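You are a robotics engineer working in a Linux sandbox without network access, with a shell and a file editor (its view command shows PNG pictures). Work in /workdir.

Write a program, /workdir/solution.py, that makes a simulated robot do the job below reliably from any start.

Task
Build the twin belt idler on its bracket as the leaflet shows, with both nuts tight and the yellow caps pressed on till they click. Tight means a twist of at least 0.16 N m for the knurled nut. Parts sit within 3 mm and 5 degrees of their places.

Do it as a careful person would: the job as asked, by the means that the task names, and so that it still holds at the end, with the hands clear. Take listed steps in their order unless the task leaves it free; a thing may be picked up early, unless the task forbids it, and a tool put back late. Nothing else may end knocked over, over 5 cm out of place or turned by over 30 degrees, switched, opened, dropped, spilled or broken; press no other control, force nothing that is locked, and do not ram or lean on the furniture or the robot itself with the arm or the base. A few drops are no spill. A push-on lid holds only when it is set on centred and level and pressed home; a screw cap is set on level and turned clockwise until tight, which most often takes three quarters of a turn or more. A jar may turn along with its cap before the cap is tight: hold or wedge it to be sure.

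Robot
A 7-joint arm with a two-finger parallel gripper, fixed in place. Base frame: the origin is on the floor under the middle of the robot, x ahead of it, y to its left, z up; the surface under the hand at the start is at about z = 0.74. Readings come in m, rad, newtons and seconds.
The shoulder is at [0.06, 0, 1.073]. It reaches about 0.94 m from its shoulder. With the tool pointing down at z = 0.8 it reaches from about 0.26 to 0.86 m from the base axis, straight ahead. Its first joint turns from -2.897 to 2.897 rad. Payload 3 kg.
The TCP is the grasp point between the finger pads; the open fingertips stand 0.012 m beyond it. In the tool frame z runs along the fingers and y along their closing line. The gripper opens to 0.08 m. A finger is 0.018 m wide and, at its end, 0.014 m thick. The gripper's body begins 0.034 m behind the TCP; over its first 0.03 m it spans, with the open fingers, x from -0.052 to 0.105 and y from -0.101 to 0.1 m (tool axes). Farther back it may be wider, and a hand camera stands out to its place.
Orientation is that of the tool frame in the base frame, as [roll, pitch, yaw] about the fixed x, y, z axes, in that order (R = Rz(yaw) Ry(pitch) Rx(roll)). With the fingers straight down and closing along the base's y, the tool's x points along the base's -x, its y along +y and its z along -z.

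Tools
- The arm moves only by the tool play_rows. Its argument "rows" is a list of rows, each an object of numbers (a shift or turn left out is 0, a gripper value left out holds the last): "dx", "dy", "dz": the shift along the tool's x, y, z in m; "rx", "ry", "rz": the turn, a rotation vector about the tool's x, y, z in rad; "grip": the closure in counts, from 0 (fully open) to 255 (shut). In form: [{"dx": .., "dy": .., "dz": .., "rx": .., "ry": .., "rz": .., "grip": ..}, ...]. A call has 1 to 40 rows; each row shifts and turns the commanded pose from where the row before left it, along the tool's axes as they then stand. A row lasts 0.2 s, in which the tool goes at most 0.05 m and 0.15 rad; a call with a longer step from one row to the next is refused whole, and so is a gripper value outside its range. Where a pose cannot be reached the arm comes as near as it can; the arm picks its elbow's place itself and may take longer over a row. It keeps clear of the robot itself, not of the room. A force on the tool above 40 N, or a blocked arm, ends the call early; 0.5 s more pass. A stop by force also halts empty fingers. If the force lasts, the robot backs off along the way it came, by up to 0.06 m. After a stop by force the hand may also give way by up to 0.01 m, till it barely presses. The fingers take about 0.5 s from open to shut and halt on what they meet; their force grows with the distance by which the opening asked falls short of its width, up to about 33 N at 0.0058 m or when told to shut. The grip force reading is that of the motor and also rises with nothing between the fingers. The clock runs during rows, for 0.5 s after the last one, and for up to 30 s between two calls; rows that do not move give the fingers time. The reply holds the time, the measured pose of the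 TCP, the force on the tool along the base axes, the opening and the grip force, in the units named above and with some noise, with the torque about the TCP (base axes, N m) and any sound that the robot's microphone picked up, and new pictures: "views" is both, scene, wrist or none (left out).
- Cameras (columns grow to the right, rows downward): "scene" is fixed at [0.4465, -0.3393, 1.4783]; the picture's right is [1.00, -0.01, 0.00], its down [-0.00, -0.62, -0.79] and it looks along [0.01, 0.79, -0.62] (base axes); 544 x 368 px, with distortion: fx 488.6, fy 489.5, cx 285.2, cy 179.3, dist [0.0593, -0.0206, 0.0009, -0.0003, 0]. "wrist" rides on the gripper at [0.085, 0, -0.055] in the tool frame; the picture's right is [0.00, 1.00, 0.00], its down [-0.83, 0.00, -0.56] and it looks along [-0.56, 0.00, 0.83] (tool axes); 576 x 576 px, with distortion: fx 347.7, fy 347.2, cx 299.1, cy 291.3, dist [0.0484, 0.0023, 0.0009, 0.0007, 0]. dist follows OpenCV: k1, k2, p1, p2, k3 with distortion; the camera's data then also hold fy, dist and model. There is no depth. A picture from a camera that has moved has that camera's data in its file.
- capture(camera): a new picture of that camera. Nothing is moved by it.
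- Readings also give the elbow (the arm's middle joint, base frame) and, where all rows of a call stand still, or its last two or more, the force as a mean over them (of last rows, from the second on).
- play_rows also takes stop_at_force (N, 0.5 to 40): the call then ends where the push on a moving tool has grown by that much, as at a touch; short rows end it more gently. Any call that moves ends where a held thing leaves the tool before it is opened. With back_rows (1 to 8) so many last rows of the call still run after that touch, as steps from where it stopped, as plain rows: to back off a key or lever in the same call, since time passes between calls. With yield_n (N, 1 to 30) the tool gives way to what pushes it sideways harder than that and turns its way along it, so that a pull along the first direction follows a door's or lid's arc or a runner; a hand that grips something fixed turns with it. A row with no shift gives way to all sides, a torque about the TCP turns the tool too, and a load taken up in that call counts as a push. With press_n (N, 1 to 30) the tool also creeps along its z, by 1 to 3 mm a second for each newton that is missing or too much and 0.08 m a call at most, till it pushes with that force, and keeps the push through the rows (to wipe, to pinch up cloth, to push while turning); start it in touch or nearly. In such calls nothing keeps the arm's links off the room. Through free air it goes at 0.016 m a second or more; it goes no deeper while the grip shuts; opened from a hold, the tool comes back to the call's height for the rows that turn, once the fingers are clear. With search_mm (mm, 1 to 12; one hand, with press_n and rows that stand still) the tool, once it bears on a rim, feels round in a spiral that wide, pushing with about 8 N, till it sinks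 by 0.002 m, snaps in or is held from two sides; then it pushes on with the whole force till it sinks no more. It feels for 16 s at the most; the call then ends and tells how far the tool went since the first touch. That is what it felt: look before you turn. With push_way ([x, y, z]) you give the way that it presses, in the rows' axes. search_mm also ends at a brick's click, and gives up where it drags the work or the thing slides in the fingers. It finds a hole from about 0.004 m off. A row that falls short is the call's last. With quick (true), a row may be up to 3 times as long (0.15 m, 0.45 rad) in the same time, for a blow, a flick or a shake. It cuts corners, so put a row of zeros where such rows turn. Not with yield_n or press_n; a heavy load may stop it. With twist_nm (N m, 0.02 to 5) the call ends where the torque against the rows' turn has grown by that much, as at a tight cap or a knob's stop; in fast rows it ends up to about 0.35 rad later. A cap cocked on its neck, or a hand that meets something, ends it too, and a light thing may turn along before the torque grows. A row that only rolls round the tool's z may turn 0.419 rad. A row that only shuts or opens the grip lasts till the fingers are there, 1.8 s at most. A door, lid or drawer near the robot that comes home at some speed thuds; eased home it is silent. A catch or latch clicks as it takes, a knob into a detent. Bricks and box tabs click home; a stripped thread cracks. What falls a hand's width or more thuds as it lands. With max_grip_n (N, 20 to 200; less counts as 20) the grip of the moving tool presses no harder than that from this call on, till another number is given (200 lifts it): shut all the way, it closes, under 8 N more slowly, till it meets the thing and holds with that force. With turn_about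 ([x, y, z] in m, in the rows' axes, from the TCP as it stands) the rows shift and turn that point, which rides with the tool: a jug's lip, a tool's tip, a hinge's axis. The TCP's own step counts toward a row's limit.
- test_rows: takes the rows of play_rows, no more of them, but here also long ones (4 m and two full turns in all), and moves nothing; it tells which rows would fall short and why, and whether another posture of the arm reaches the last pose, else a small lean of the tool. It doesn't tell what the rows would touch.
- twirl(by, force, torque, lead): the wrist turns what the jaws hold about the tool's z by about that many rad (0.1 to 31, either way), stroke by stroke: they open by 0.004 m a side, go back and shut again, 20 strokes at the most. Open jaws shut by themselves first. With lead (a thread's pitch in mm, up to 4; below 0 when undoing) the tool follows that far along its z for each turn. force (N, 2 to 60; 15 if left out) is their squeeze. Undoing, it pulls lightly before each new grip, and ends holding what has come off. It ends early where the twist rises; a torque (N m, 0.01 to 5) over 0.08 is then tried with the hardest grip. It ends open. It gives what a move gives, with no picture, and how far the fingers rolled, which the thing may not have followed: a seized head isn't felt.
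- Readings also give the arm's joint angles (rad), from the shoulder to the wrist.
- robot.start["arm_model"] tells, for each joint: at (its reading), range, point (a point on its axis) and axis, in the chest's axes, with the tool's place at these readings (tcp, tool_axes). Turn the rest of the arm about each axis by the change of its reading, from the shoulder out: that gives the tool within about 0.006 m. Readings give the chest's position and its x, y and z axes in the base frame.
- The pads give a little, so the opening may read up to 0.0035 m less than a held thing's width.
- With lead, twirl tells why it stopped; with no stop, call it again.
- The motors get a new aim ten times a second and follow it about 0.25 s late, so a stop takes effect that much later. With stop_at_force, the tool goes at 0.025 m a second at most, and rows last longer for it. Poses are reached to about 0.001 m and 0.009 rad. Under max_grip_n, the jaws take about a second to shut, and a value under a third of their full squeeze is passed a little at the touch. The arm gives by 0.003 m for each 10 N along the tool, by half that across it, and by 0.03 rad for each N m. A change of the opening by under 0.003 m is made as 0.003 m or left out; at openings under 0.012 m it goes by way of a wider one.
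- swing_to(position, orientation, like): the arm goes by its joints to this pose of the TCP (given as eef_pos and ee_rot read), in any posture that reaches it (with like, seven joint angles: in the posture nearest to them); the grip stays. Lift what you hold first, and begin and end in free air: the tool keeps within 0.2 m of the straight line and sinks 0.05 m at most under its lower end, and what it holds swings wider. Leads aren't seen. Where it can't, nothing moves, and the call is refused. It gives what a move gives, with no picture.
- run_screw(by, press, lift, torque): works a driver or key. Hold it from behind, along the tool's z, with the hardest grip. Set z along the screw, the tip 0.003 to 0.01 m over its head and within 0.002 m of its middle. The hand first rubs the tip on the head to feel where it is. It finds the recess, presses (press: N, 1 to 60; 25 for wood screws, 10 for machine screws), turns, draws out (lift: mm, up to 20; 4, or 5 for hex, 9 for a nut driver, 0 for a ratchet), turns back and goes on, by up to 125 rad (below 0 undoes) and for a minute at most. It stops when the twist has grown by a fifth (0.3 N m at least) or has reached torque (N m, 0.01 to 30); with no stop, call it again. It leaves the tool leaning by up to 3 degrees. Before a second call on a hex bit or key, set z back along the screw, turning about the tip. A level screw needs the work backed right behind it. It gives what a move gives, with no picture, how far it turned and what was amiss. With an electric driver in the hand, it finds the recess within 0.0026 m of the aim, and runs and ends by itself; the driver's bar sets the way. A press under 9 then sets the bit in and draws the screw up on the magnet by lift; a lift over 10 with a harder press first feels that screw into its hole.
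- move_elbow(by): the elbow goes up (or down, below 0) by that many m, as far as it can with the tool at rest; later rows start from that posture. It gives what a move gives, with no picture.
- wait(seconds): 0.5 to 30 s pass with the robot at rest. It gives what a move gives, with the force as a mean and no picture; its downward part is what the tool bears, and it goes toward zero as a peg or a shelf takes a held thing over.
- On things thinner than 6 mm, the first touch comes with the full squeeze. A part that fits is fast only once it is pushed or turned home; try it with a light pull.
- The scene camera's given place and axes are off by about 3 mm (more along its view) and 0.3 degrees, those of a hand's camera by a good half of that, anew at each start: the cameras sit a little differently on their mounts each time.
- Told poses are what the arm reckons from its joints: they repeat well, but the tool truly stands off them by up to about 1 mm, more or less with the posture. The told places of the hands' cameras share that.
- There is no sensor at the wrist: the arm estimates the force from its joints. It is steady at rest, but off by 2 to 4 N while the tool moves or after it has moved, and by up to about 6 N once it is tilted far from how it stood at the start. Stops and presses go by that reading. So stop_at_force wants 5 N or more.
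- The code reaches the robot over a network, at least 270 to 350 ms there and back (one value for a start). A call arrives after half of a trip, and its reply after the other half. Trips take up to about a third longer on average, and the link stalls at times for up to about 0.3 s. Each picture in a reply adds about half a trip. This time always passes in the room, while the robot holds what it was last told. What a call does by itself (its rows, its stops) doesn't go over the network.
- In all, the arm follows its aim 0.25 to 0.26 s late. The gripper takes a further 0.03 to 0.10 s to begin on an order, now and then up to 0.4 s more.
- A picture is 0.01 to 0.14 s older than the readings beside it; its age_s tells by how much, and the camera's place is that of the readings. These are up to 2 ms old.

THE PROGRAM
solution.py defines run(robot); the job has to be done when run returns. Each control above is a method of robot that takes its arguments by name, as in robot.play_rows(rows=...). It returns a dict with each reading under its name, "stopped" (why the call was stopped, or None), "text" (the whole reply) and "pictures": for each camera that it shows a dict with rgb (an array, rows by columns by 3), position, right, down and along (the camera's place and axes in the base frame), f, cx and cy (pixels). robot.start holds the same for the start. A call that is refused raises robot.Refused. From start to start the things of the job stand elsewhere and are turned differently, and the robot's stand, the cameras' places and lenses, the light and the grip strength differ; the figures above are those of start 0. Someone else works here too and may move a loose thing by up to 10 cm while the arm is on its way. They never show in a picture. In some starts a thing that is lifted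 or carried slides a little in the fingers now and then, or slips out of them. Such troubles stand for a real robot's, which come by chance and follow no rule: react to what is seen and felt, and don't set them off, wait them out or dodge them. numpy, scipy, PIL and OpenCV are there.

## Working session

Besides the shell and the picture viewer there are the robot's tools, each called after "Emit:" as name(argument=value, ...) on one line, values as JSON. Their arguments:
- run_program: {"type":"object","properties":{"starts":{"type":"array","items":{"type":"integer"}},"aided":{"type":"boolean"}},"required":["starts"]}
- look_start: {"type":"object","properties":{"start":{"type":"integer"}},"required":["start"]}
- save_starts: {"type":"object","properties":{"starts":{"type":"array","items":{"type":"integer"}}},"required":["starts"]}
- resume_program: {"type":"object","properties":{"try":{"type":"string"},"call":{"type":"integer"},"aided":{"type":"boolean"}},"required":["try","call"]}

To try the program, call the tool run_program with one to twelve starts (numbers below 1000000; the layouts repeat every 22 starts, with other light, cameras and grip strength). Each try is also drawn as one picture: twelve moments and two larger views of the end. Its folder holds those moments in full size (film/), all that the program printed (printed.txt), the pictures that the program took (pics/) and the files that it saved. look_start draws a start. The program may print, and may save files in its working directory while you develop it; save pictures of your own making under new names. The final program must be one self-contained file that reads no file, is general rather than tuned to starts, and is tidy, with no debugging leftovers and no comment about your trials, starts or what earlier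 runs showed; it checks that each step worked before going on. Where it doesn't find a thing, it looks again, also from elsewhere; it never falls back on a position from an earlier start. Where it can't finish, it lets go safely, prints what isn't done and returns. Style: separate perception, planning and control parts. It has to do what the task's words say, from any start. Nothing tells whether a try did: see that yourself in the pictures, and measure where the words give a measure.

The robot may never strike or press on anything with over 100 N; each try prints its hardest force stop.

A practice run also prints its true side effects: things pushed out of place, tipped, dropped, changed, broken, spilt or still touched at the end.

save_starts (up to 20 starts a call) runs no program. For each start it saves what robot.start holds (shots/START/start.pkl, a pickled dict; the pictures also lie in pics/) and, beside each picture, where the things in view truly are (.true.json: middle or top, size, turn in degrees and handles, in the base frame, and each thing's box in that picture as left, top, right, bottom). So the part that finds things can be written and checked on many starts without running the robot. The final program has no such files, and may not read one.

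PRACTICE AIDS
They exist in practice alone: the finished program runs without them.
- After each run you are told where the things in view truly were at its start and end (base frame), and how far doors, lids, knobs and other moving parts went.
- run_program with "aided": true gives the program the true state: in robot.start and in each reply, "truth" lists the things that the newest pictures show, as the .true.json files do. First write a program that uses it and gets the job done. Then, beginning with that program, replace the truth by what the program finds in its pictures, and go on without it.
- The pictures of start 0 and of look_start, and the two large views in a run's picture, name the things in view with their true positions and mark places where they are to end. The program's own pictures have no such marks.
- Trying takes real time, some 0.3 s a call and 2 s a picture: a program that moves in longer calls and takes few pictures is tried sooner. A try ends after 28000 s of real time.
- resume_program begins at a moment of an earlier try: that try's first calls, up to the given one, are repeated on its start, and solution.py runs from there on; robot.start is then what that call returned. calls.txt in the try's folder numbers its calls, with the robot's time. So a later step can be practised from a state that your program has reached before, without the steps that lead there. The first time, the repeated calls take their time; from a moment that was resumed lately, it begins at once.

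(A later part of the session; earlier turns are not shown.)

View /workdir/pics/a.png

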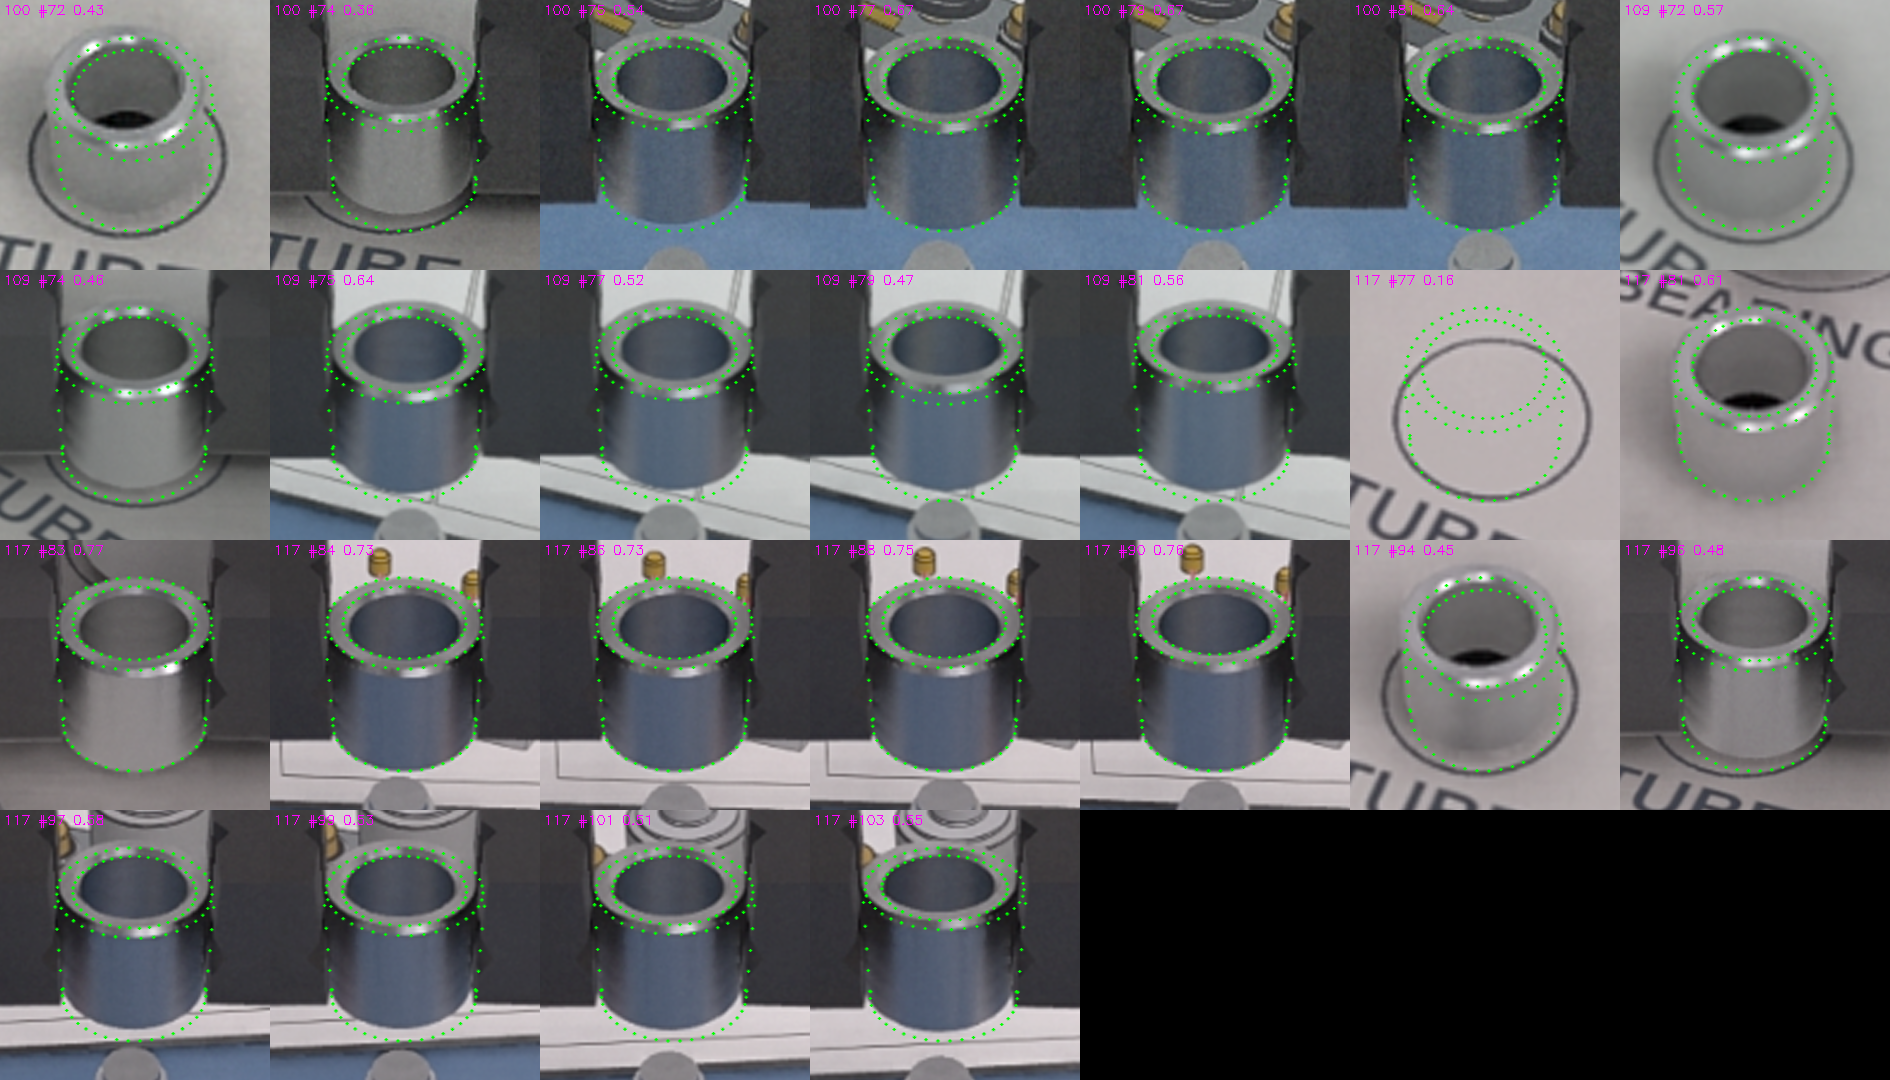

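```bash
cd /workdir && wc -l src/*.py dev/*.py && cat src/00_model.py src/10_view.py
```

```text
  208 src/00_model.py
  228 src/10_view.py
  195 src/20_parts.py
  191 src/30_plan.py
   87 src/40_arm.py
  258 src/50_job.py
   43 dev/ba.py
   32 dev/ba1.py
   17 dev/cam.py
   42 dev/collect.py
   57 dev/exlib.py
   16 dev/hand.py
   28 dev/lib.py
   11 dev/mont.py
   25 dev/prof.py
   35 dev/proxy.py
   16 dev/show.py
   14 dev/t_cal.py
   16 dev/t_col.py
   15 dev/t_find.py
   19 dev/t_fit.py
   14 dev/t_plan.py
   14 dev/t_spot.py
   12 dev/tags.py
 1593 total
"""Build the twin belt idler on its bracket, in the order of the leaflet.

The file has five parts: the model (what the things and the hand measure),
perception, planning, control, and the job that ties them together.
Lengths are in metres and angles in radians.
"""
from dataclasses import dataclass, field, replace
from functools import cached_property
from itertools import product

import cv2
import numpy as np
from scipy.optimize import least_squares
from scipy.spatial.transform import Rotation

# =============================================================================
# Model
# =============================================================================

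MM = 0.001
UP = np.array([0.0, 0.0, 1.0])
ROUGH_TABLE_Z = 0.74
CARD_HEIGHT = 8 * MM

# The bracket's frame: origin in the middle of the plate's top, x away from the
# label, y to the left of someone who reads it.
PLATE_HEIGHT = 22 * MM
PLATE_HALF = np.array([32, 114.1]) * MM
FIXTURE_HALF = np.array([52, 134]) * MM
HOLE_Y, HOLE_RADIUS = 94 * MM, 10.2 * MM
STUD_Y, STUD_RADIUS, STUD_TOP = 42 * MM, 6 * MM, 76 * MM
LEFT, RIGHT = 1, -1


def unit(v):
    return v / np.linalg.norm(v, axis=-1, keepdims=True)


def turn(vector):
    """The rotation matrix of a rotation vector."""
    return Rotation.from_rotvec(vector).as_matrix()


def wrap(angle):
    return (angle + np.pi) % (2 * np.pi) - np.pi


def level(angle):
    """The level unit vector that has this bearing."""
    return np.array([np.cos(angle), np.sin(angle), 0.0])


@dataclass(frozen=True)
class Bracket:
    origin: np.ndarray
    yaw: float

    def point(self, x, y, z=0.0):
        return self.origin + turn(self.yaw * UP) @ [x, y, z]

    @property
    def table_z(self):
        return self.origin[2] - PLATE_HEIGHT


@dataclass(frozen=True, eq=False)
class Kind:
    """A kind of round part, standing the right way up."""
    name: str
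    colour: str
    drums: np.ndarray   # (radius, bottom, top) of each cylinder it is made of, from the foot up
    bore: float         # radius of the hole in its top
    hold: float         # height of the fingers' lowest edge above its foot

    @property
    def height(self):
        return self.drums[-1, 2]

    @property
    def radius(self):
        return self.drums[:, 0].max()

    @property
    def width(self):
        """Its width where it is gripped."""
        return 2 * self.drums[-1, 0]

    @cached_property
    def surface(self):
        return np.vstack([drum_surface(*drum) for drum in self.drums])


def drum_surface(radius, bottom, top):
    """Points all over a cylinder's side and top."""
    rings = [(radius, z) for z in np.linspace(bottom, top, 2 + int((top - bottom) / (6 * MM)))]
    rings += [(inner, top) for inner in np.arange(radius - 5 * MM, 0, -5 * MM)]
    return np.array([r * level(angle) + z * UP for r, z in rings for angle in np.arange(16) * np.pi / 8])


def kind_in_mm(name, colour, drums, bore, hold):
    return Kind(name, colour, np.array(drums) * MM, bore * MM, hold * MM)


MOUNT = kind_in_mm("rubber mount", "black", [(9.3, 0, 12), (15, 12, 21)], bore=6.5, hold=10)
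LINER = kind_in_mm("liner", "yellow", [(5.5, 0, 18), (11, 18, 26)], bore=3.8, hold=15)
SPACER = kind_in_mm("spacer", "yellow", [(12, 0, 10)], bore=6.9, hold=2.5)
BEARING = kind_in_mm("bearing", "red", [(16, 0, 10)], bore=6.9, hold=2.5)
TUBE = kind_in_mm("tube", "steel", [(9, 0, 14)], bore=6.9, hold=4)
PLAIN_PULLEY = kind_in_mm("plain pulley", "steel", [(28, 0, 32)], bore=17, hold=21)
RIBBED_PULLEY = kind_in_mm("ribbed pulley", "black", [(26, 0, 29), (28, 29, 32)], bore=17, hold=21)
SHIELD = kind_in_mm("shield", "steel", [(23, 0, 2), (12, 2.7, 10)], bore=6.9, hold=4.5)
NUT = kind_in_mm("nut", "black", [(15, 1.2, 12)], bore=5.7, hold=3)
CAP = kind_in_mm("cap", "yellow", [(9, 0, 15)], bore=0, hold=5)
KINDS = (MOUNT, LINER, SPACER, BEARING, TUBE, PLAIN_PULLEY, RIBBED_PULLEY, SHIELD, NUT, CAP)


@dataclass(frozen=True, eq=False)
class Part:
    kind: Kind
    foot: np.ndarray    # the middle of its underside
    score: float = 1.0  # how well pictures bear it out
    looks: int = 0      # how many pictures show it
    axes: np.ndarray = field(default_factory=lambda: np.eye(3))
    among: tuple = ()   # drums on the same axis that hide some of it
    squash: float = 0.0  # the share by which a grip narrows it along its y

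    def placed(self, points):
        return self.foot + points @ self.axes.T

    @property
    def surface(self):
        return self.placed(self.kind.surface)


@dataclass(frozen=True)
class Step:
    """A part and its seat on the bracket."""
    kind: Kind
    y: float
    seat: float         # height of its foot above the plate once it is fitted
    entry: float        # height at which its foot meets the stud or the hole

    def __str__(self):
        return f"{'left' if self.y > 0 else 'right'} {self.kind.name}"


# The leaflet's steps.
STEPS = [Step(kind, side * y, seat * MM, entry * MM) for left, right, y, seat, entry in [
    (MOUNT, MOUNT, HOLE_Y, -12, 0), (LINER, LINER, HOLE_Y, -9, 9),
    (SPACER, SPACER, STUD_Y, 0, 76), (BEARING, BEARING, STUD_Y, 10, 76), (TUBE, TUBE, STUD_Y, 20, 76),
    (PLAIN_PULLEY, RIBBED_PULLEY, STUD_Y, 11, 76), (BEARING, BEARING, STUD_Y, 34, 76),
    (SHIELD, SHIELD, STUD_Y, 44, 76), (NUT, NUT, STUD_Y, 54.5, 76), (CAP, CAP, STUD_Y, 66.5, 76),
] for kind, side in ((left, LEFT), (right, RIGHT))]
THREAD_START, THREAD_PITCH, TIGHT = 64.6 * MM, 1.5 * MM, 0.16

LEAFLET_WIDTH, LEAFLET_HEIGHT, LEAFLET_SLOPE = 0.43, 0.28, 0.33


@dataclass(frozen=True)
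class Leaflet:
    foot: np.ndarray    # the middle of its lower edge
    yaw: float          # the bearing it leans back to


SHOULDER = np.array([0.06, 0.0, 1.073])
FULL_OPENING, FINGER_TIP, FINGER_HALF_WIDTH = 80 * MM, 12 * MM, 9 * MM


def bearing(point):
    """The bearing of a point from the shoulder."""
    return np.arctan2(point[1] - SHOULDER[1], point[0] - SHOULDER[0])


def finger_boxes(opening):
    """Both fingers as (low corner, high corner) boxes in the tool's frame."""
    one = np.array([[(-9, 0, -6), (9, 15, 12)], [(-10, 6, -15), (10, 22, -6)], [(-10, 10, -34), (10, 28, -15)]]) * MM
    one = one + [0, opening / 2, 0]
    return np.vstack([one, np.sort(one * [1, -1, 1], axis=1)])


# The gripper's body in two tiers, its plug, the camera, the camera's stalk and the wrist.
BODY_BOXES = np.array([[(-23, -101, -60), (23, 101, -34)], [(-32, -104, -100), (32, 104, -60)],
                       [(-53, -16, -81), (-29, 16, -44)], [(73, -13, -84), (110, 13, -49)],
                       [(30, -8, -100), (80, 8, -66)], [(-50, -50, -300), (50, 50, -100)]]) * MM


@dataclass(frozen=True)
class Pose:
    """A pose of the hand with its closing line level.

    heading is the bearing of the camera's side of the hand, counted on past a
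    full turn as the wrist winds up; a positive lean lifts that side.
    """
    tcp: np.ndarray
    heading: float
    lean: float = 0.0

    @property
    def axes(self):
        return turn(self.heading * UP) @ turn([0, -self.lean, 0]) @ np.diag([1.0, -1.0, -1.0])

    def shifted(self, by):
        return replace(self, tcp=self.tcp + by)

    def at_height(self, z):
        return replace(self, tcp=np.r_[self.tcp[:2], z])


# =============================================================================
# Perception
# =============================================================================

WHITE = 200.0


class View:
    """A picture and its camera. mount corrects the camera's told place and axes."""

    def __init__(self, picture, mount=np.zeros(6)):
        self.rgb = picture["rgb"].astype(np.float32)
        self.rgb *= WHITE / max(np.percentile(self.rgb.mean(2), 97), 60.0)
        self.matrix = np.array([[picture["f"], 0, picture["cx"]],
                                [0, picture.get("fy", picture["f"]), picture["cy"]], [0, 0, 1.0]])
        self.distortion = np.array(picture.get("dist", np.zeros(5)), float)
        left, _, right = np.linalg.svd(np.column_stack([picture[k] for k in ("right", "down", "along")]))
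        self.told_eye, self.told_axes = np.array(picture["position"], float), left @ right
        self.hidden = np.zeros(self.rgb.shape[:2], np.uint8)
        self.remount(mount)

    @cached_property
    def grain(self):
        return edge_grain(self.rgb)

    def remount(self, mount):
        self.eye = self.told_eye + self.told_axes @ mount[:3]
        self.axes = self.told_axes @ turn(mount[3:])
        return self

    def project(self, points):
        local = (points - self.eye) @ self.axes
        depth = np.maximum(local[..., 2], 0.01)
        x, y = local[..., 0] / depth, local[..., 1] / depth
        k1, k2, p1, p2, k3 = self.distortion
        r2 = np.minimum(x * x + y * y, 2.0)
        gain = 1 + r2 * (k1 + r2 * (k2 + r2 * k3))
        bent = np.stack([x * gain + 2 * p1 * x * y + p2 * (r2 + 2 * x * x),
                         y * gain + 2 * p2 * x * y + p1 * (r2 + 2 * y * y)], -1)
        return bent * self.matrix.diagonal()[:2] + self.matrix[:2, 2]

    def on_plane(self, pixels, z):
        """Where the rays of these pixels meet the level plane at height z."""
        flat = cv2.undistortPoints(np.array(pixels, float).reshape(-1, 1, 2), self.matrix, self.distortion)
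        rays = np.c_[flat[:, 0], np.ones(len(flat))] @ self.axes.T
        return self.eye + rays * ((z - self.eye[2]) / np.minimum(rays[:, 2], -0.05))[:, None]

    def contains(self, pixels, margin=3):
        size = np.array(self.rgb.shape[1::-1])
        return ((pixels > margin) & (pixels < size - 1 - margin)).all(-1)

    def hide(self, corners):
        """Mark what a convex body with these corners covers."""
        hull = cv2.convexHull(self.project(corners).round().astype(np.int32))
        cv2.fillConvexPoly(self.hidden, hull, 1)
        cv2.polylines(self.hidden, [hull], True, 1, 5)

    def hide_fingers(self, tcp, axes, opening):
        for box in finger_boxes(opening):
            self.hide(tcp + np.array(list(product(*box.T))) @ axes.T)

    def sees(self, points):
        pixels = self.project(points)
        return self.contains(pixels) & (sample(self.hidden, pixels, cv2.INTER_NEAREST) == 0)

    def trace(self, points, tangents):
        """The pixels of points on curves, and the curves' unit normals in the picture."""
        pixels = self.project(points)
        along = unit(self.project(points + 0.1 * MM * tangents) - pixels + 1e-9)
        return pixels, along[..., ::-1] * [1, -1]

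    def nearest_edges(self, points, tangents, reach):
        """Search across the curves for edges: their pixels, their normals, and which were found."""
        pixels, normals = self.trace(points, tangents)
        offsets = np.arange(-reach - 1, reach + 1.01, 0.25)
        across = pixels[:, None] + offsets[:, None] * normals[:, None]
        along = (normals[:, ::-1] * [1, -1])[:, None]
        profile = np.mean([sample(self.rgb, across + s * along, cv2.INTER_CUBIC) for s in (-1.5, -0.5, 0.5, 1.5)], 0)
        slope = np.linalg.norm(profile[:, 8:] - profile[:, :-8], axis=2)
        before, here, after, offsets = slope[:, :-2], slope[:, 1:-1], slope[:, 2:], offsets[5:-5]
        merit = ((here >= before) & (here >= after) & (here > 8)) * np.sqrt(here) * np.exp(-(offsets / reach) ** 2)
        best = np.arange(len(pixels)), merit.argmax(1)
        bend = before[best] - 2 * here[best] + after[best] - 1e-6
        shift = offsets[best[1]] + 0.125 * np.clip((before[best] - after[best]) / bend, -1, 1)
        return pixels + shift[:, None] * normals, normals, (merit[best] > 0) & self.contains(pixels, reach + 2)

    def misfit(self, points, edges):
        """How many pixels these points lie off the edges that were found for them."""
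        pixels, normals, found = edges
        return ((self.project(points) - pixels) * normals).sum(1)[found]


def sample(image, pixels, interpolation=cv2.INTER_LINEAR):
    """The picture's values at an array of pixels of any shape."""
    flat = pixels.reshape(-1, 2).astype(np.float32)
    grid = np.resize(flat, (len(flat) // 1024 + 1, 1024, 2))
    values = cv2.remap(image, grid, None, interpolation).reshape(grid.size // 2, -1)
    return values[:len(flat)].reshape(pixels.shape[:-1] + image.shape[2:])


def is_red(rgb):
    red, green, blue = np.moveaxis(rgb, -1, 0)
    return (red > 1.35 * green + 6) & (red > 1.25 * blue + 6) & (green - blue < 0.4 * (red - blue))


def is_yellow(rgb):
    red, green, blue = np.moveaxis(rgb, -1, 0)
    return (green > 1.25 * blue + 8) & (red > 0.9 * green) & (green - blue > 0.45 * (red - blue))


def is_black(rgb):
    return rgb.max(-1) < 0.42 * WHITE


def is_steel(rgb):
    return (rgb.min(-1) > 0.3 * WHITE) & (rgb.max(-1) < 1.35 * rgb.min(-1))


COLOURS = {"red": is_red, "yellow": is_yellow, "black": is_black, "steel": is_steel}


def circle(radius, z, count, centre=(0.0, 0.0)):
    """Points and tangents of a level circle."""
    angle = (np.arange(count) + 0.5) * 2 * np.pi / count
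    cos, sin = np.cos(angle), np.sin(angle)
    return np.c_[centre[0] + radius * cos, centre[1] + radius * sin, np.full(count, z)], np.c_[-sin, cos, 0 * cos]


def line(start, end, count):
    """Points and tangents of a straight line."""
    start, end = np.array(start, float), np.array(end, float)
    return start + np.outer((np.arange(count) + 0.5) / count, end - start), np.tile(unit(end - start), (count, 1))


def joined(curves):
    return tuple(np.vstack(column) for column in zip(*curves))


# ----- the bracket -----------------------------------------------------------

def spot_brackets(view):
    """Red patches that may be the fixture, as (rough bracket, whether it is seen whole); likeliest first."""
    smooth = cv2.GaussianBlur(view.rgb, (0, 0), 0.8)
    red = is_red(smooth)
    count, labels = cv2.connectedComponents(cv2.dilate(red.astype(np.uint8), np.ones((5, 5))))
    yellow = np.argwhere(is_yellow(smooth))[:, ::-1]
    plate_z = ROUGH_TABLE_Z + PLATE_HEIGHT
    yellow = view.on_plane(yellow, plate_z) if len(yellow) else np.zeros((0, 3))
    spots = []
    for label in range(1, count):
        pixels = np.argwhere(red & (labels == label))[:, ::-1]
        if len(pixels) < 60:
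            continue
        centre, size, angle = cv2.minAreaRect(view.on_plane(pixels, ROUGH_TABLE_Z + 6 * MM)[:, :2].astype(np.float32))
        origin, yaw = np.r_[centre, plate_z], np.radians(angle) + (np.pi / 2 if size[0] > size[1] else 0)
        local = (yellow - origin) @ turn(yaw * UP)
        tag = local[(abs(local[:, 0]) < 45 * MM) & (abs(local[:, 1]) < 35 * MM), 0]
        if len(tag) > 8 and np.median(tag) > 0:
            yaw += np.pi
        error = abs(np.sort(size) - 2 * FIXTURE_HALF).max() + (0.05 if len(tag) <= 8 else 0)
        if 0.08 < max(size) < 0.4 and 0.3 < np.linalg.norm(centre) < 1.0:
            spots.append((error, Bracket(origin, yaw)))
    return [(bracket, error < 20 * MM) for error, bracket in sorted(spots, key=lambda spot: spot[0])]


def _plate_curves():
    x, y = PLATE_HALF
    return joined([line([x, -y, 0], [x, y, 0], 40), line([-x, -y, 0], [-x, y, 0], 40),
                   line([-x, y, 0], [x, y, 0], 20), line([-x, -y, 0], [x, -y, 0], 20),
                   line([-17.8 * MM, -29 * MM, 0], [-17.8 * MM, 29 * MM, 0], 12),
                   line([-31 * MM, 30.1 * MM, 0], [-19 * MM, 30.1 * MM, 0], 5),
                   line([-31 * MM, -30.1 * MM, 0], [-19 * MM, -30.1 * MM, 0], 5),
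                   circle(HOLE_RADIUS, 0, 24, (0, HOLE_Y)), circle(HOLE_RADIUS, 0, 24, (0, -HOLE_Y))])


PLATE_CURVES = _plate_curves()


def plate_outline(bracket):
    """The edges of the plate's top, its label and its holes."""
    axes = turn(bracket.yaw * UP)
    return bracket.origin + PLATE_CURVES[0] @ axes.T, PLATE_CURVES[1] @ axes.T


def softened(misfit, scale):
    """Residuals whose squares add up to a Cauchy loss, so that stray edges count little."""
    return np.sign(misfit) * scale * np.sqrt(np.log1p((misfit / scale) ** 2))


def fit_bracket(view, guess, spread, reaches):
    """Fit the plate to one picture. Gives the bracket and the share of its visible edges that match."""
    spread = np.array([spread, spread, spread, 8 * spread])
    step, bracket = np.zeros(4), guess

    def moved(step):
        return Bracket(guess.origin + step[:3] * spread[:3], guess.yaw + step[3] * spread[3])

    for reach in reaches:
        points, tangents = plate_outline(bracket)
        seen = view.sees(points)
        if seen.sum() < 20:
            return guess, 0.0
        edges = view.nearest_edges(points[seen], tangents[seen], reach)
        step = least_squares(lambda s: np.r_[softened(view.misfit(plate_outline(moved(s))[0][seen], edges),
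                                                      reach / 5), 0.7 * s], step).x
        bracket = moved(step)
    return bracket, (abs(view.misfit(plate_outline(bracket)[0][seen], edges)) < 0.7).sum() / seen.sum()


def calibrate(sightings):
    """The hand camera's mount that makes all (view, bracket) sightings agree, and that bracket."""
    measured = []
    for view, bracket in sightings:
        points, tangents = plate_outline(bracket)
        seen = view.sees(points)
        measured.append((view, seen, view.nearest_edges(points[seen], tangents[seen], 2.5)))

    def residuals(x, scale):
        points = plate_outline(Bracket(x[6:9], x[9]))[0]
        misfits = [view.remount(x[:6]).misfit(points[seen], edges) for view, seen, edges in measured]
        return np.r_[softened(np.concatenate(misfits), scale), x[:3] / MM, x[3:6] / 0.002]

    x = np.r_[np.zeros(6), sightings[0][1].origin, sightings[0][1].yaw]
    for scale in (5.0, 0.5):
        x = least_squares(residuals, x, x_scale=MM, args=(scale,)).x
    return x[:6], Bracket(x[6:9], x[9]), np.median(abs(residuals(x, 5.0)))
```

```bash
cd /workdir && cat src/20_parts.py src/30_plan.py
```

```text
# ----- the leaflet -----------------------------------------------------------

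def find_leaflet(views, bracket):
    """The leaflet's foot is the line behind the bracket along which the table gives way to white paper."""
    cell, reach = 4 * MM, 0.45
    along, behind = np.arange(-reach, reach, cell), np.arange(0.04, 0.3, cell)
    span, best = round(LEAFLET_WIDTH / cell), (0.0, None)
    for yaw in bracket.yaw + np.radians(np.arange(-30, 31)):
        grid = (bracket.point(0, 0, -PLATE_HEIGHT) + behind[:, None, None] * level(yaw)
                + along[:, None] * level(yaw + np.pi / 2))
        votes, looks = 0.0, 1e-6
        for view in views:
            paper, seen = sample(view.rgb, view.project(grid))[..., 0] > 0.58 * WHITE, view.sees(grid)
            seen = seen[2:] & seen[:-2]
            votes, looks = votes + (seen & paper[2:] & ~paper[:-2]), looks + seen
        share = cv2.blur(votes / looks, (span, 1), borderType=cv2.BORDER_CONSTANT)
        i, j = np.unravel_index(share.argmax(), share.shape)
        if share[i, j] > best[0]:
            best = share[i, j], Leaflet(grid[i + 1, j], yaw)
    return best[1] if best[0] > 0.35 else None


# ----- the loose parts -------------------------------------------------------

CHAMFER, SEAL_RADII, CAP_TAPER = 0.3 * MM, (8.7 * MM, 13.8 * MM), 2.2 * MM


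def top_rings(kind):
    """The radii of the circles that show on a part's top, the outermost first."""
    if kind is CAP:
        return [kind.radius - CAP_TAPER]
    return [kind.width / 2 - CHAMFER, *(SEAL_RADII if kind is BEARING else ()), kind.bore]


def part_outline(part, eye):
    """Points and tangents of the edges that an eye sees of a part, in the part's own frame."""
    kind, eye = part.kind, (eye - part.foot) @ part.axes
    curves = [circle(radius, kind.height, 40) for radius in top_rings(kind)]
    if kind is MOUNT and not part.among:
        curves.append(circle(kind.bore - CHAMFER, 0, 40))
    distance, towards = np.hypot(*eye[:2]), np.arctan2(eye[1], eye[0])
    for radius, bottom, top in kind.drums:
        top -= CAP_TAPER if kind is CAP else 0
        if top - bottom > 2.5 * MM:
            curves.append(circle(radius, bottom + CHAMFER, 40))
        if top < kind.height:
            curves.append(circle(radius, top, 40))
        if distance > radius and top - bottom > 5 * MM:
            for side in (LEFT, RIGHT):
                flank = radius * level(towards + side * np.arccos(radius / distance))
                curves.append(line(flank + bottom * UP, flank + top * UP, 5))
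    points, tangents = joined(curves)
    x, y, z = (points + np.arange(1, 60, 1.5)[:, None, None] * MM * unit(eye - points)).T
    off_axis = np.hypot(x, y)
    walls = [(kind.bore - 0.2 * MM, *drum) for drum in kind.drums] + [(0.0, *drum) for drum in part.among]
    covered = np.any([(off_axis > inner) & (off_axis < outer - 0.2 * MM) & (z > bottom) & (z < top)
                      for inner, outer, bottom, top in walls], (0, 2))
    return points[~covered] * [1 + 0.6 * part.squash, 1 - part.squash, 1], tangents[~covered]


def leeway(shift, axes=np.eye(3), tilt=0.0):
    """How far a part may be off: one row of (shift, turn) along each axis, and one for a tilt about the second."""
    return np.vstack([np.c_[(axes * shift).T, np.zeros((3, 3))], np.r_[0, 0, 0, tilt * axes[:, 1]]])


ON_ITS_FLOOR = leeway(np.array([3, 3, 0.3]) * MM)


def fit_part(views, guess, freedoms, reaches):
    """Fit a part to pictures, searching ever more narrowly for its edges."""
    outlines = [part_outline(guess, view.eye) for view in views]
    middle = guess.kind.height / 2 * UP

    def moved(step):
        change = step @ freedoms
        axes = turn(change[3:]) @ guess.axes
        return replace(guess, foot=guess.placed(middle) + change[:3] - axes @ middle, axes=axes)

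    def residuals(step, measured, scale):
        part = moved(step)
        misfits = [view.misfit(part.placed(points), edges) for view, points, edges in measured]
        return np.r_[softened(np.concatenate(misfits), scale), step]

    step, part = np.zeros(len(freedoms)), guess
    for reach in reaches:
        measured = []
        for view, (points, tangents) in zip(views, outlines):
            seen = view.sees(part.placed(points))
            if seen.mean() > 0.5:
                edges = view.nearest_edges(part.placed(points[seen]), tangents[seen] @ part.axes.T, reach)
                measured.append((view, points[seen], edges))
        if not measured:
            return replace(guess, score=0.0, looks=0)
        step = least_squares(residuals, step, args=(measured, reach / 4), ftol=1e-3).x
        part = moved(step)
    return replace(part, score=np.mean([likeness(view, part) for view, _, _ in measured]), looks=len(measured))


def pixels_apart(view, part, other):
    """How far the outlines of two fits of one part lie apart in the picture."""
    points = part_outline(part, view.eye)[0]
    return np.linalg.norm(view.project(part.placed(points)) - view.project(other.placed(points)), axis=1).mean()


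def likeness(view, part):
    """How well the picture's edges and colour bear out the part, from 0 to 1."""
    kind = part.kind
    points, tangents = part_outline(part, view.eye)
    radii = [(kind.width / 2 + kind.bore) / 2] if kind.bore else np.array([1, 3, 5]) * MM
    face = part.placed(joined(circle(radius, kind.height, 24) for radius in radii)[0])
    seen, face = view.sees(part.placed(points)), face[view.sees(face)]
    if seen.mean() < 0.5 or len(face) < 6:
        return 0.0
    pixels, normals = view.trace(part.placed(points[seen]), tangents[seen] @ part.axes.T)
    agreement = (sample(view.grain, pixels) * doubled(*normals.T)).sum(1).mean()
    colours = sample(view.rgb, view.project(face))
    if not kind.bore and np.percentile(colours[:, 0], 10) < 0.7 * np.median(colours[:, 0]):
        return 0.0
    return max(agreement, 0.0) * min(1.0, 2 * COLOURS[kind.colour](colours).mean())


def doubled(x, y):
    """Vectors with twice the angle, so that an edge counts the same whichever side is the darker."""
    return np.stack([x * x - y * y, 2 * x * y], -1)


def edge_grain(rgb):
    """The doubled direction of the edge at each pixel; its length goes from 0 to 1 with the edge's contrast."""
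    tone = cv2.GaussianBlur(np.sqrt(rgb), (0, 0), 0.8)
    dx, dy = (cv2.Scharr(tone, cv2.CV_32F, *order) / 32 for order in ((1, 0), (0, 1)))
    return doubled(dx, dy).sum(2) / ((dx * dx + dy * dy).sum(2) + 0.03)[..., None]


def spot_tops(view, floor):
    """(kind, pixel) for each place where the picture shows the rings and the colour of that kind's top."""
    cell = (view.eye[2] - floor) / 280
    ticks = np.arange(-320, 320) * cell
    grid = view.on_plane([view.matrix[:2, 2]], floor) + np.dstack([*np.meshgrid(ticks, ticks), 0 * np.outer(ticks, ticks)])
    pixels = view.project(grid)
    plan = sample(view.rgb, pixels)
    grain = edge_grain(plan) * view.sees(grid)[..., None]

    def along_ring(image, radius, weight=lambda x, y: 1.0):
        x, y = np.meshgrid(*[np.arange(-round(radius) - 2, round(radius) + 3.0)] * 2)
        ring = np.maximum(0, 1 - abs(np.hypot(x, y) - radius))
        return cv2.filter2D(image.astype(np.float32), -1, ring * weight(x / radius, y / radius) / ring.sum())

    def roundness(radius):
        return sum(along_ring(grain[..., i], radius, lambda x, y: doubled(x, y)[..., i]) for i in (0, 1))

    spots = []
    for kind in KINDS:
        scale = (view.eye[2] - floor) / (view.eye[2] - floor - kind.height) / cell
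        radii = [kind.radius - 0.5 * MM] if kind is CAP else top_rings(kind)
        colour = along_ring(COLOURS[kind.colour](plan), scale * (kind.width / 2 + kind.bore) / 2)
        score = np.mean([roundness(scale * radius) for radius in radii], 0) * np.minimum(1, 2 * colour)
        peaks = (score == cv2.dilate(score, np.ones((15, 15)))) & (score > 0.3)
        spots += [(kind, pixel) for pixel in pixels[peaks][np.argsort(-score[peaks])[:10]]]
    return spots


def card_round(view, point, radius):
    """Whether a kit's white card, rather than the table, shows on a circle round the point."""
    ring = circle(radius, point[2], 24, point)[0]
    colours = sample(view.rgb, view.project(ring[view.sees(ring)]))
    return is_steel(colours).sum() >= (colours[:, 2] > 1.3 * colours[:, 0]).sum()


def find_parts(views, floors, may_stand):
    """The upright parts in these pictures. Where two claim the same pixels, the better match has them."""
    claims = []
    for view in views:
        for kind, pixel in spot_tops(view, floors[0]):
            on_card, on_table = (view.on_plane([pixel], floor + kind.height)[0] - kind.height * UP for floor in floors)
            guess = Part(kind, on_card if card_round(view, on_card, kind.radius + 6 * MM) else on_table)
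            known = any(claim.kind is kind and np.linalg.norm(claim.foot - guess.foot) < 2 * MM for claim in claims)
            if not known and may_stand(guess.foot) and likeness(view, guess) > 0.3:
                claims.append(fit_part(views, guess, ON_ITS_FLOOR, (3, 2)))
    parts = []
    for claim in sorted(claims, key=lambda part: -part.score):
        if claim.score > 0.45 and not any(overlap(views, claim, part) for part in parts):
            parts.append(claim)
    return parts


def overlap(views, claim, part):
    """Whether two parts would stand in each other, or a view shows the claim's top within the part."""
    top = claim.placed(claim.kind.height * UP)
    for view in views:
        hull = cv2.convexHull(view.project(part.surface).astype(np.float32))
        if view.sees(top[None])[0] and cv2.pointPolygonTest(hull, tuple(map(float, view.project(top))), False) > 0:
            return True
    return np.linalg.norm((claim.foot - part.foot)[:2]) < 0.8 * (claim.kind.radius + part.kind.radius)


# =============================================================================
# Planning
# =============================================================================

class Trouble(Exception):
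    """A step did not work out."""


JAW_ROOM = 12 * MM                      # how much wider than a part the fingers open
HOVER = 50 * MM                         # how far above a grasp the hand stops to look
TRAVEL_HEIGHT = STUD_TOP + 16 * MM      # of the lowest point of hand and load, above the plate
WIND_LEAST, WIND_MOST = 1.3, 6.8        # the range of the heading, counted from the arm's bearing
ARM_LENGTH, WRIST_OFFSET, WRIST_TO_TCP = 0.7194, 0.088, 0.207


@dataclass(frozen=True)
class Hold:
    """How a part sits in the hand: its foot in the tool's frame, and the lean that has it upright."""
    kind: Kind
    foot: np.ndarray
    lean: float

    @classmethod
    def planned(cls, kind, lean):
        axes = Pose(np.zeros(3), 0.0, lean).axes
        pinch = axes @ np.array([-5 * lean, 0, 8]) * MM
        lowest_edge = -FINGER_HALF_WIDTH * abs(np.sin(lean)) - FINGER_TIP * np.cos(lean)
        return cls(kind, np.r_[pinch[:2], lowest_edge - kind.hold] @ axes, lean)

    @classmethod
    def measured(cls, part, tcp, axes):
        up = part.axes[:, 2] @ axes
        return cls(part.kind, (part.foot - tcp) @ axes, np.arctan2(up[0], -up[2]))

    def pose(self, foot, heading):
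        """The pose that has the part upright with its foot at this point."""
        pose = Pose(foot, heading, self.lean)
        return pose.shifted(-pose.axes @ self.foot)

    def part(self, tcp, axes):
        return Part(self.kind, tcp + axes @ self.foot, axes=axes @ Pose(tcp, 0.0, self.lean).axes.T)


def steps_through(poses, most_shift, most_turn):
    """Evenly spaced poses that lead from the first pose through the others."""
    steps = []
    for a, b in zip(poses, poses[1:]):
        shift, swing, tip = b.tcp - a.tcp, b.heading - a.heading, b.lean - a.lean
        count = int(np.ceil(max(np.linalg.norm(shift) / most_shift, np.hypot(swing, tip) / most_turn)))
        steps += [Pose(a.tcp + t * shift, a.heading + t * swing, a.lean + t * tip)
                  for t in np.arange(1, count + 1) / max(count, 1)]
    return steps or [poses[-1]]


def spare_reach(pose):
    """How far the arm is from being stretched out."""
    along, flange = pose.axes[:, 2], pose.tcp - WRIST_TO_TCP * pose.axes[:, 2] - SHOULDER
    return ARM_LENGTH - np.hypot(flange @ along, np.linalg.norm(np.cross(flange, along)) - WRIST_OFFSET)


def lookout(point, height, aside=0.0):
    """An upright pose at that height above a point, from which the hand's camera shows it."""
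    towards = bearing(point)
    return Pose(point + height * UP - 0.45 * height * level(towards) + aside * level(towards + np.pi / 2), towards + np.pi)


class Bench:
    """What stands where, and the poses and ways that keep the hand clear of it."""

    def __init__(self, bracket, leaflet):
        self.bracket, self.leaflet = bracket, leaflet
        self.loose, self.done = [], []

    @property
    def floors(self):
        return self.bracket.table_z + CARD_HEIGHT, self.bracket.table_z

    def may_stand(self, point):
        """Whether a loose part can stand there: off the fixture and not behind the leaflet."""
        if self.leaflet:
            behind, aside, _ = (point - self.leaflet.foot) @ turn(self.leaflet.yaw * UP)
            if behind > 0 and abs(aside) < LEAFLET_WIDTH / 2 + 0.3 * behind:
                return False
        return (abs((point - self.bracket.origin) @ turn(self.bracket.yaw * UP))[:2] > FIXTURE_HALF).any()

    def seated(self, step, bracket=None):
        """A step's part on its seat."""
        among = [drum + np.array([0, 1, 1]) * (other.seat - step.seat)
                 for other in self.done if other.y == step.y and other != step for drum in other.kind.drums]
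        if abs(step.y) == STUD_Y:
            among.append((STUD_RADIUS, -step.seat, STUD_TOP - step.seat))
        return Part(step.kind, (bracket or self.bracket).point(0, step.y, step.seat), among=tuple(among))

    def built(self):
        """The surfaces of the studs and of the parts fitted so far."""
        studs = [self.bracket.point(0, side * STUD_Y) + drum_surface(STUD_RADIUS, 0, STUD_TOP) for side in (LEFT, RIGHT)]
        return studs + [self.seated(step).surface for step in self.done]

    def obstacles(self, but=None):
        """Points all over everything that the hand could meet."""
        def sheet(xs, ys, zs):
            return np.array(list(product(xs, ys, zs)))

        plate = sheet(*(np.linspace(-half, half, round(half / (3 * MM))) for half in PLATE_HALF), [0])
        surfaces = [self.bracket.origin + plate @ turn(self.bracket.yaw * UP).T, *self.built()]
        surfaces += [part.surface for part in self.loose if part is not but]
        if self.leaflet:
            half = LEAFLET_WIDTH / 2 + 10 * MM
            paper = sheet([-8 * MM], np.arange(-half, half, 8 * MM), np.arange(0, LEAFLET_HEIGHT, 8 * MM))
            paper[:, 0] += LEAFLET_SLOPE * paper[:, 2]
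            surfaces.append(self.leaflet.foot + paper @ turn(self.leaflet.yaw * UP).T)
        return np.vstack(surfaces).astype(np.float32)

    def best_heading(self, hold, feet, obstacles, near=None):
        """(cost, heading) of the best way to hold the part at all these places."""
        towards = bearing(feet[0])
        liked = towards + (2 * np.pi if hold.lean > 0.15 else np.pi) if near is None else near
        best = np.inf, liked
        for heading in sorted(liked + np.arange(-60, 61) * 0.1, key=lambda heading: abs(heading - liked)):
            cost = abs(heading - liked)
            if WIND_LEAST < heading - towards < WIND_MOST:
                for pose in (hold.pose(foot, heading) for foot in feet):
                    if cost < best[0]:
                        room = clearance(pose, hold.kind.width + JAW_ROOM, obstacles) if spare_reach(pose) > 12 * MM else 0
                        cost += max(0.0, 2 - room / (4 * MM)) ** 2 if room > MM else np.inf
                best = min(best, (cost, heading))
        return best

    def release_height(self, step, hold, heading, obstacles):
        """How far down the part's foot can be taken before the hand would meet something."""
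        for height in np.arange(step.entry, step.seat - MM / 2, -MM):
            pose = hold.pose(self.bracket.point(0, step.y, height - MM), heading)
            if min(clearance(pose, hold.kind.width + room, obstacles) for room in (0, JAW_ROOM)) < 1.5 * MM:
                return height
        return step.seat

    def place_heading(self, step, hold, near=None):
        """(cost, heading) for fitting the held part."""
        heights = step.entry + 15 * MM, (step.seat + 9 * MM if abs(step.y) == HOLE_Y else max(step.seat, 42 * MM) + 9 * MM)
        return self.best_heading(hold, [self.bracket.point(0, step.y, z) for z in heights[::-1]], self.obstacles(), near)

    def grasp(self, part, step):
        """The hold and the heading with which to take a part, so that it can also be fitted."""
        obstacles, options = self.obstacles(but=part), []
        for rank, lean in enumerate((0.6, 0.7, 0.45, 0.3, 0.0) if abs(step.y) == HOLE_Y else (0.0, 0.25, 0.4, 0.55, 0.7)):
            if options and min(options)[0] < 2 * rank:
                break
            hold = Hold.planned(part.kind, lean)
            cost, heading = self.best_heading(hold, [part.foot, part.foot + HOVER * UP], obstacles)
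            options.append((2 * rank + cost + (self.place_heading(step, hold)[0] if cost < np.inf else 0), lean, heading))
        cost, lean, heading = min(options)
        if cost == np.inf:
            raise Trouble(f"the hand cannot get at the {part.kind.name}")
        return Hold.planned(part.kind, lean), heading

    def stroke(self, tcp, opening):
        """The widest range of headings through which the upright hand can roll here."""
        obstacles, ends = self.obstacles(), []
        for way, limit in ((-1, WIND_LEAST + 0.1), (1, 2 * np.pi)):
            wind = np.pi
            while way * (limit - wind) > 0 and clearance(Pose(tcp, bearing(tcp) + wind + 0.1 * way), opening, obstacles) > 4 * MM:
                wind += 0.1 * way
            ends.append(bearing(tcp) + wind)
        return ends

    def route(self, start, goal, opening, hold=None):
        """Up, across and down; by way of the robot's side of the table where the straight way is not clear."""
        hang = -(start.axes @ hold.foot)[2] if hold else FINGER_TIP + 3 * MM
        up, over = (pose.at_height(max(pose.tcp[2], self.bracket.origin[2] + TRAVEL_HEIGHT + hang)) for pose in (start, goal))
        obstacles = self.obstacles()

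        def room(poses):
            return min(min(clearance(pose, opening, obstacles), spare_reach(pose)) for pose in poses)

        options, enough = [], min(12 * MM, room([up, over]) - MM)
        for back in (0.0, 0.05, 0.1, 0.15):
            way = [up, *(pose.shifted(-back * level(bearing(pose.tcp))) for pose in (up, over)), over]
            options.append((room(steps_through(way, 0.02, 0.12)), way))
            if options[-1][0] >= enough:
                break
        return max(options, key=lambda option: option[0])[1] + [goal]


def clearance(pose, opening, obstacles):
    """The distance from the hand to the nearest of these points, counted up to 2 cm."""
    local = (obstacles - pose.tcp) @ pose.axes
    local = local[(abs(local[:, 0] - 0.03) < 0.1) & (abs(local[:, 1]) < 0.125) & (local[:, 2] < 0.032)][:, None]
    low, high = np.vstack([BODY_BOXES, finger_boxes(opening)]).swapaxes(0, 1)
    return np.linalg.norm(local - np.clip(local, low, high), axis=2).min(initial=0.02)
```

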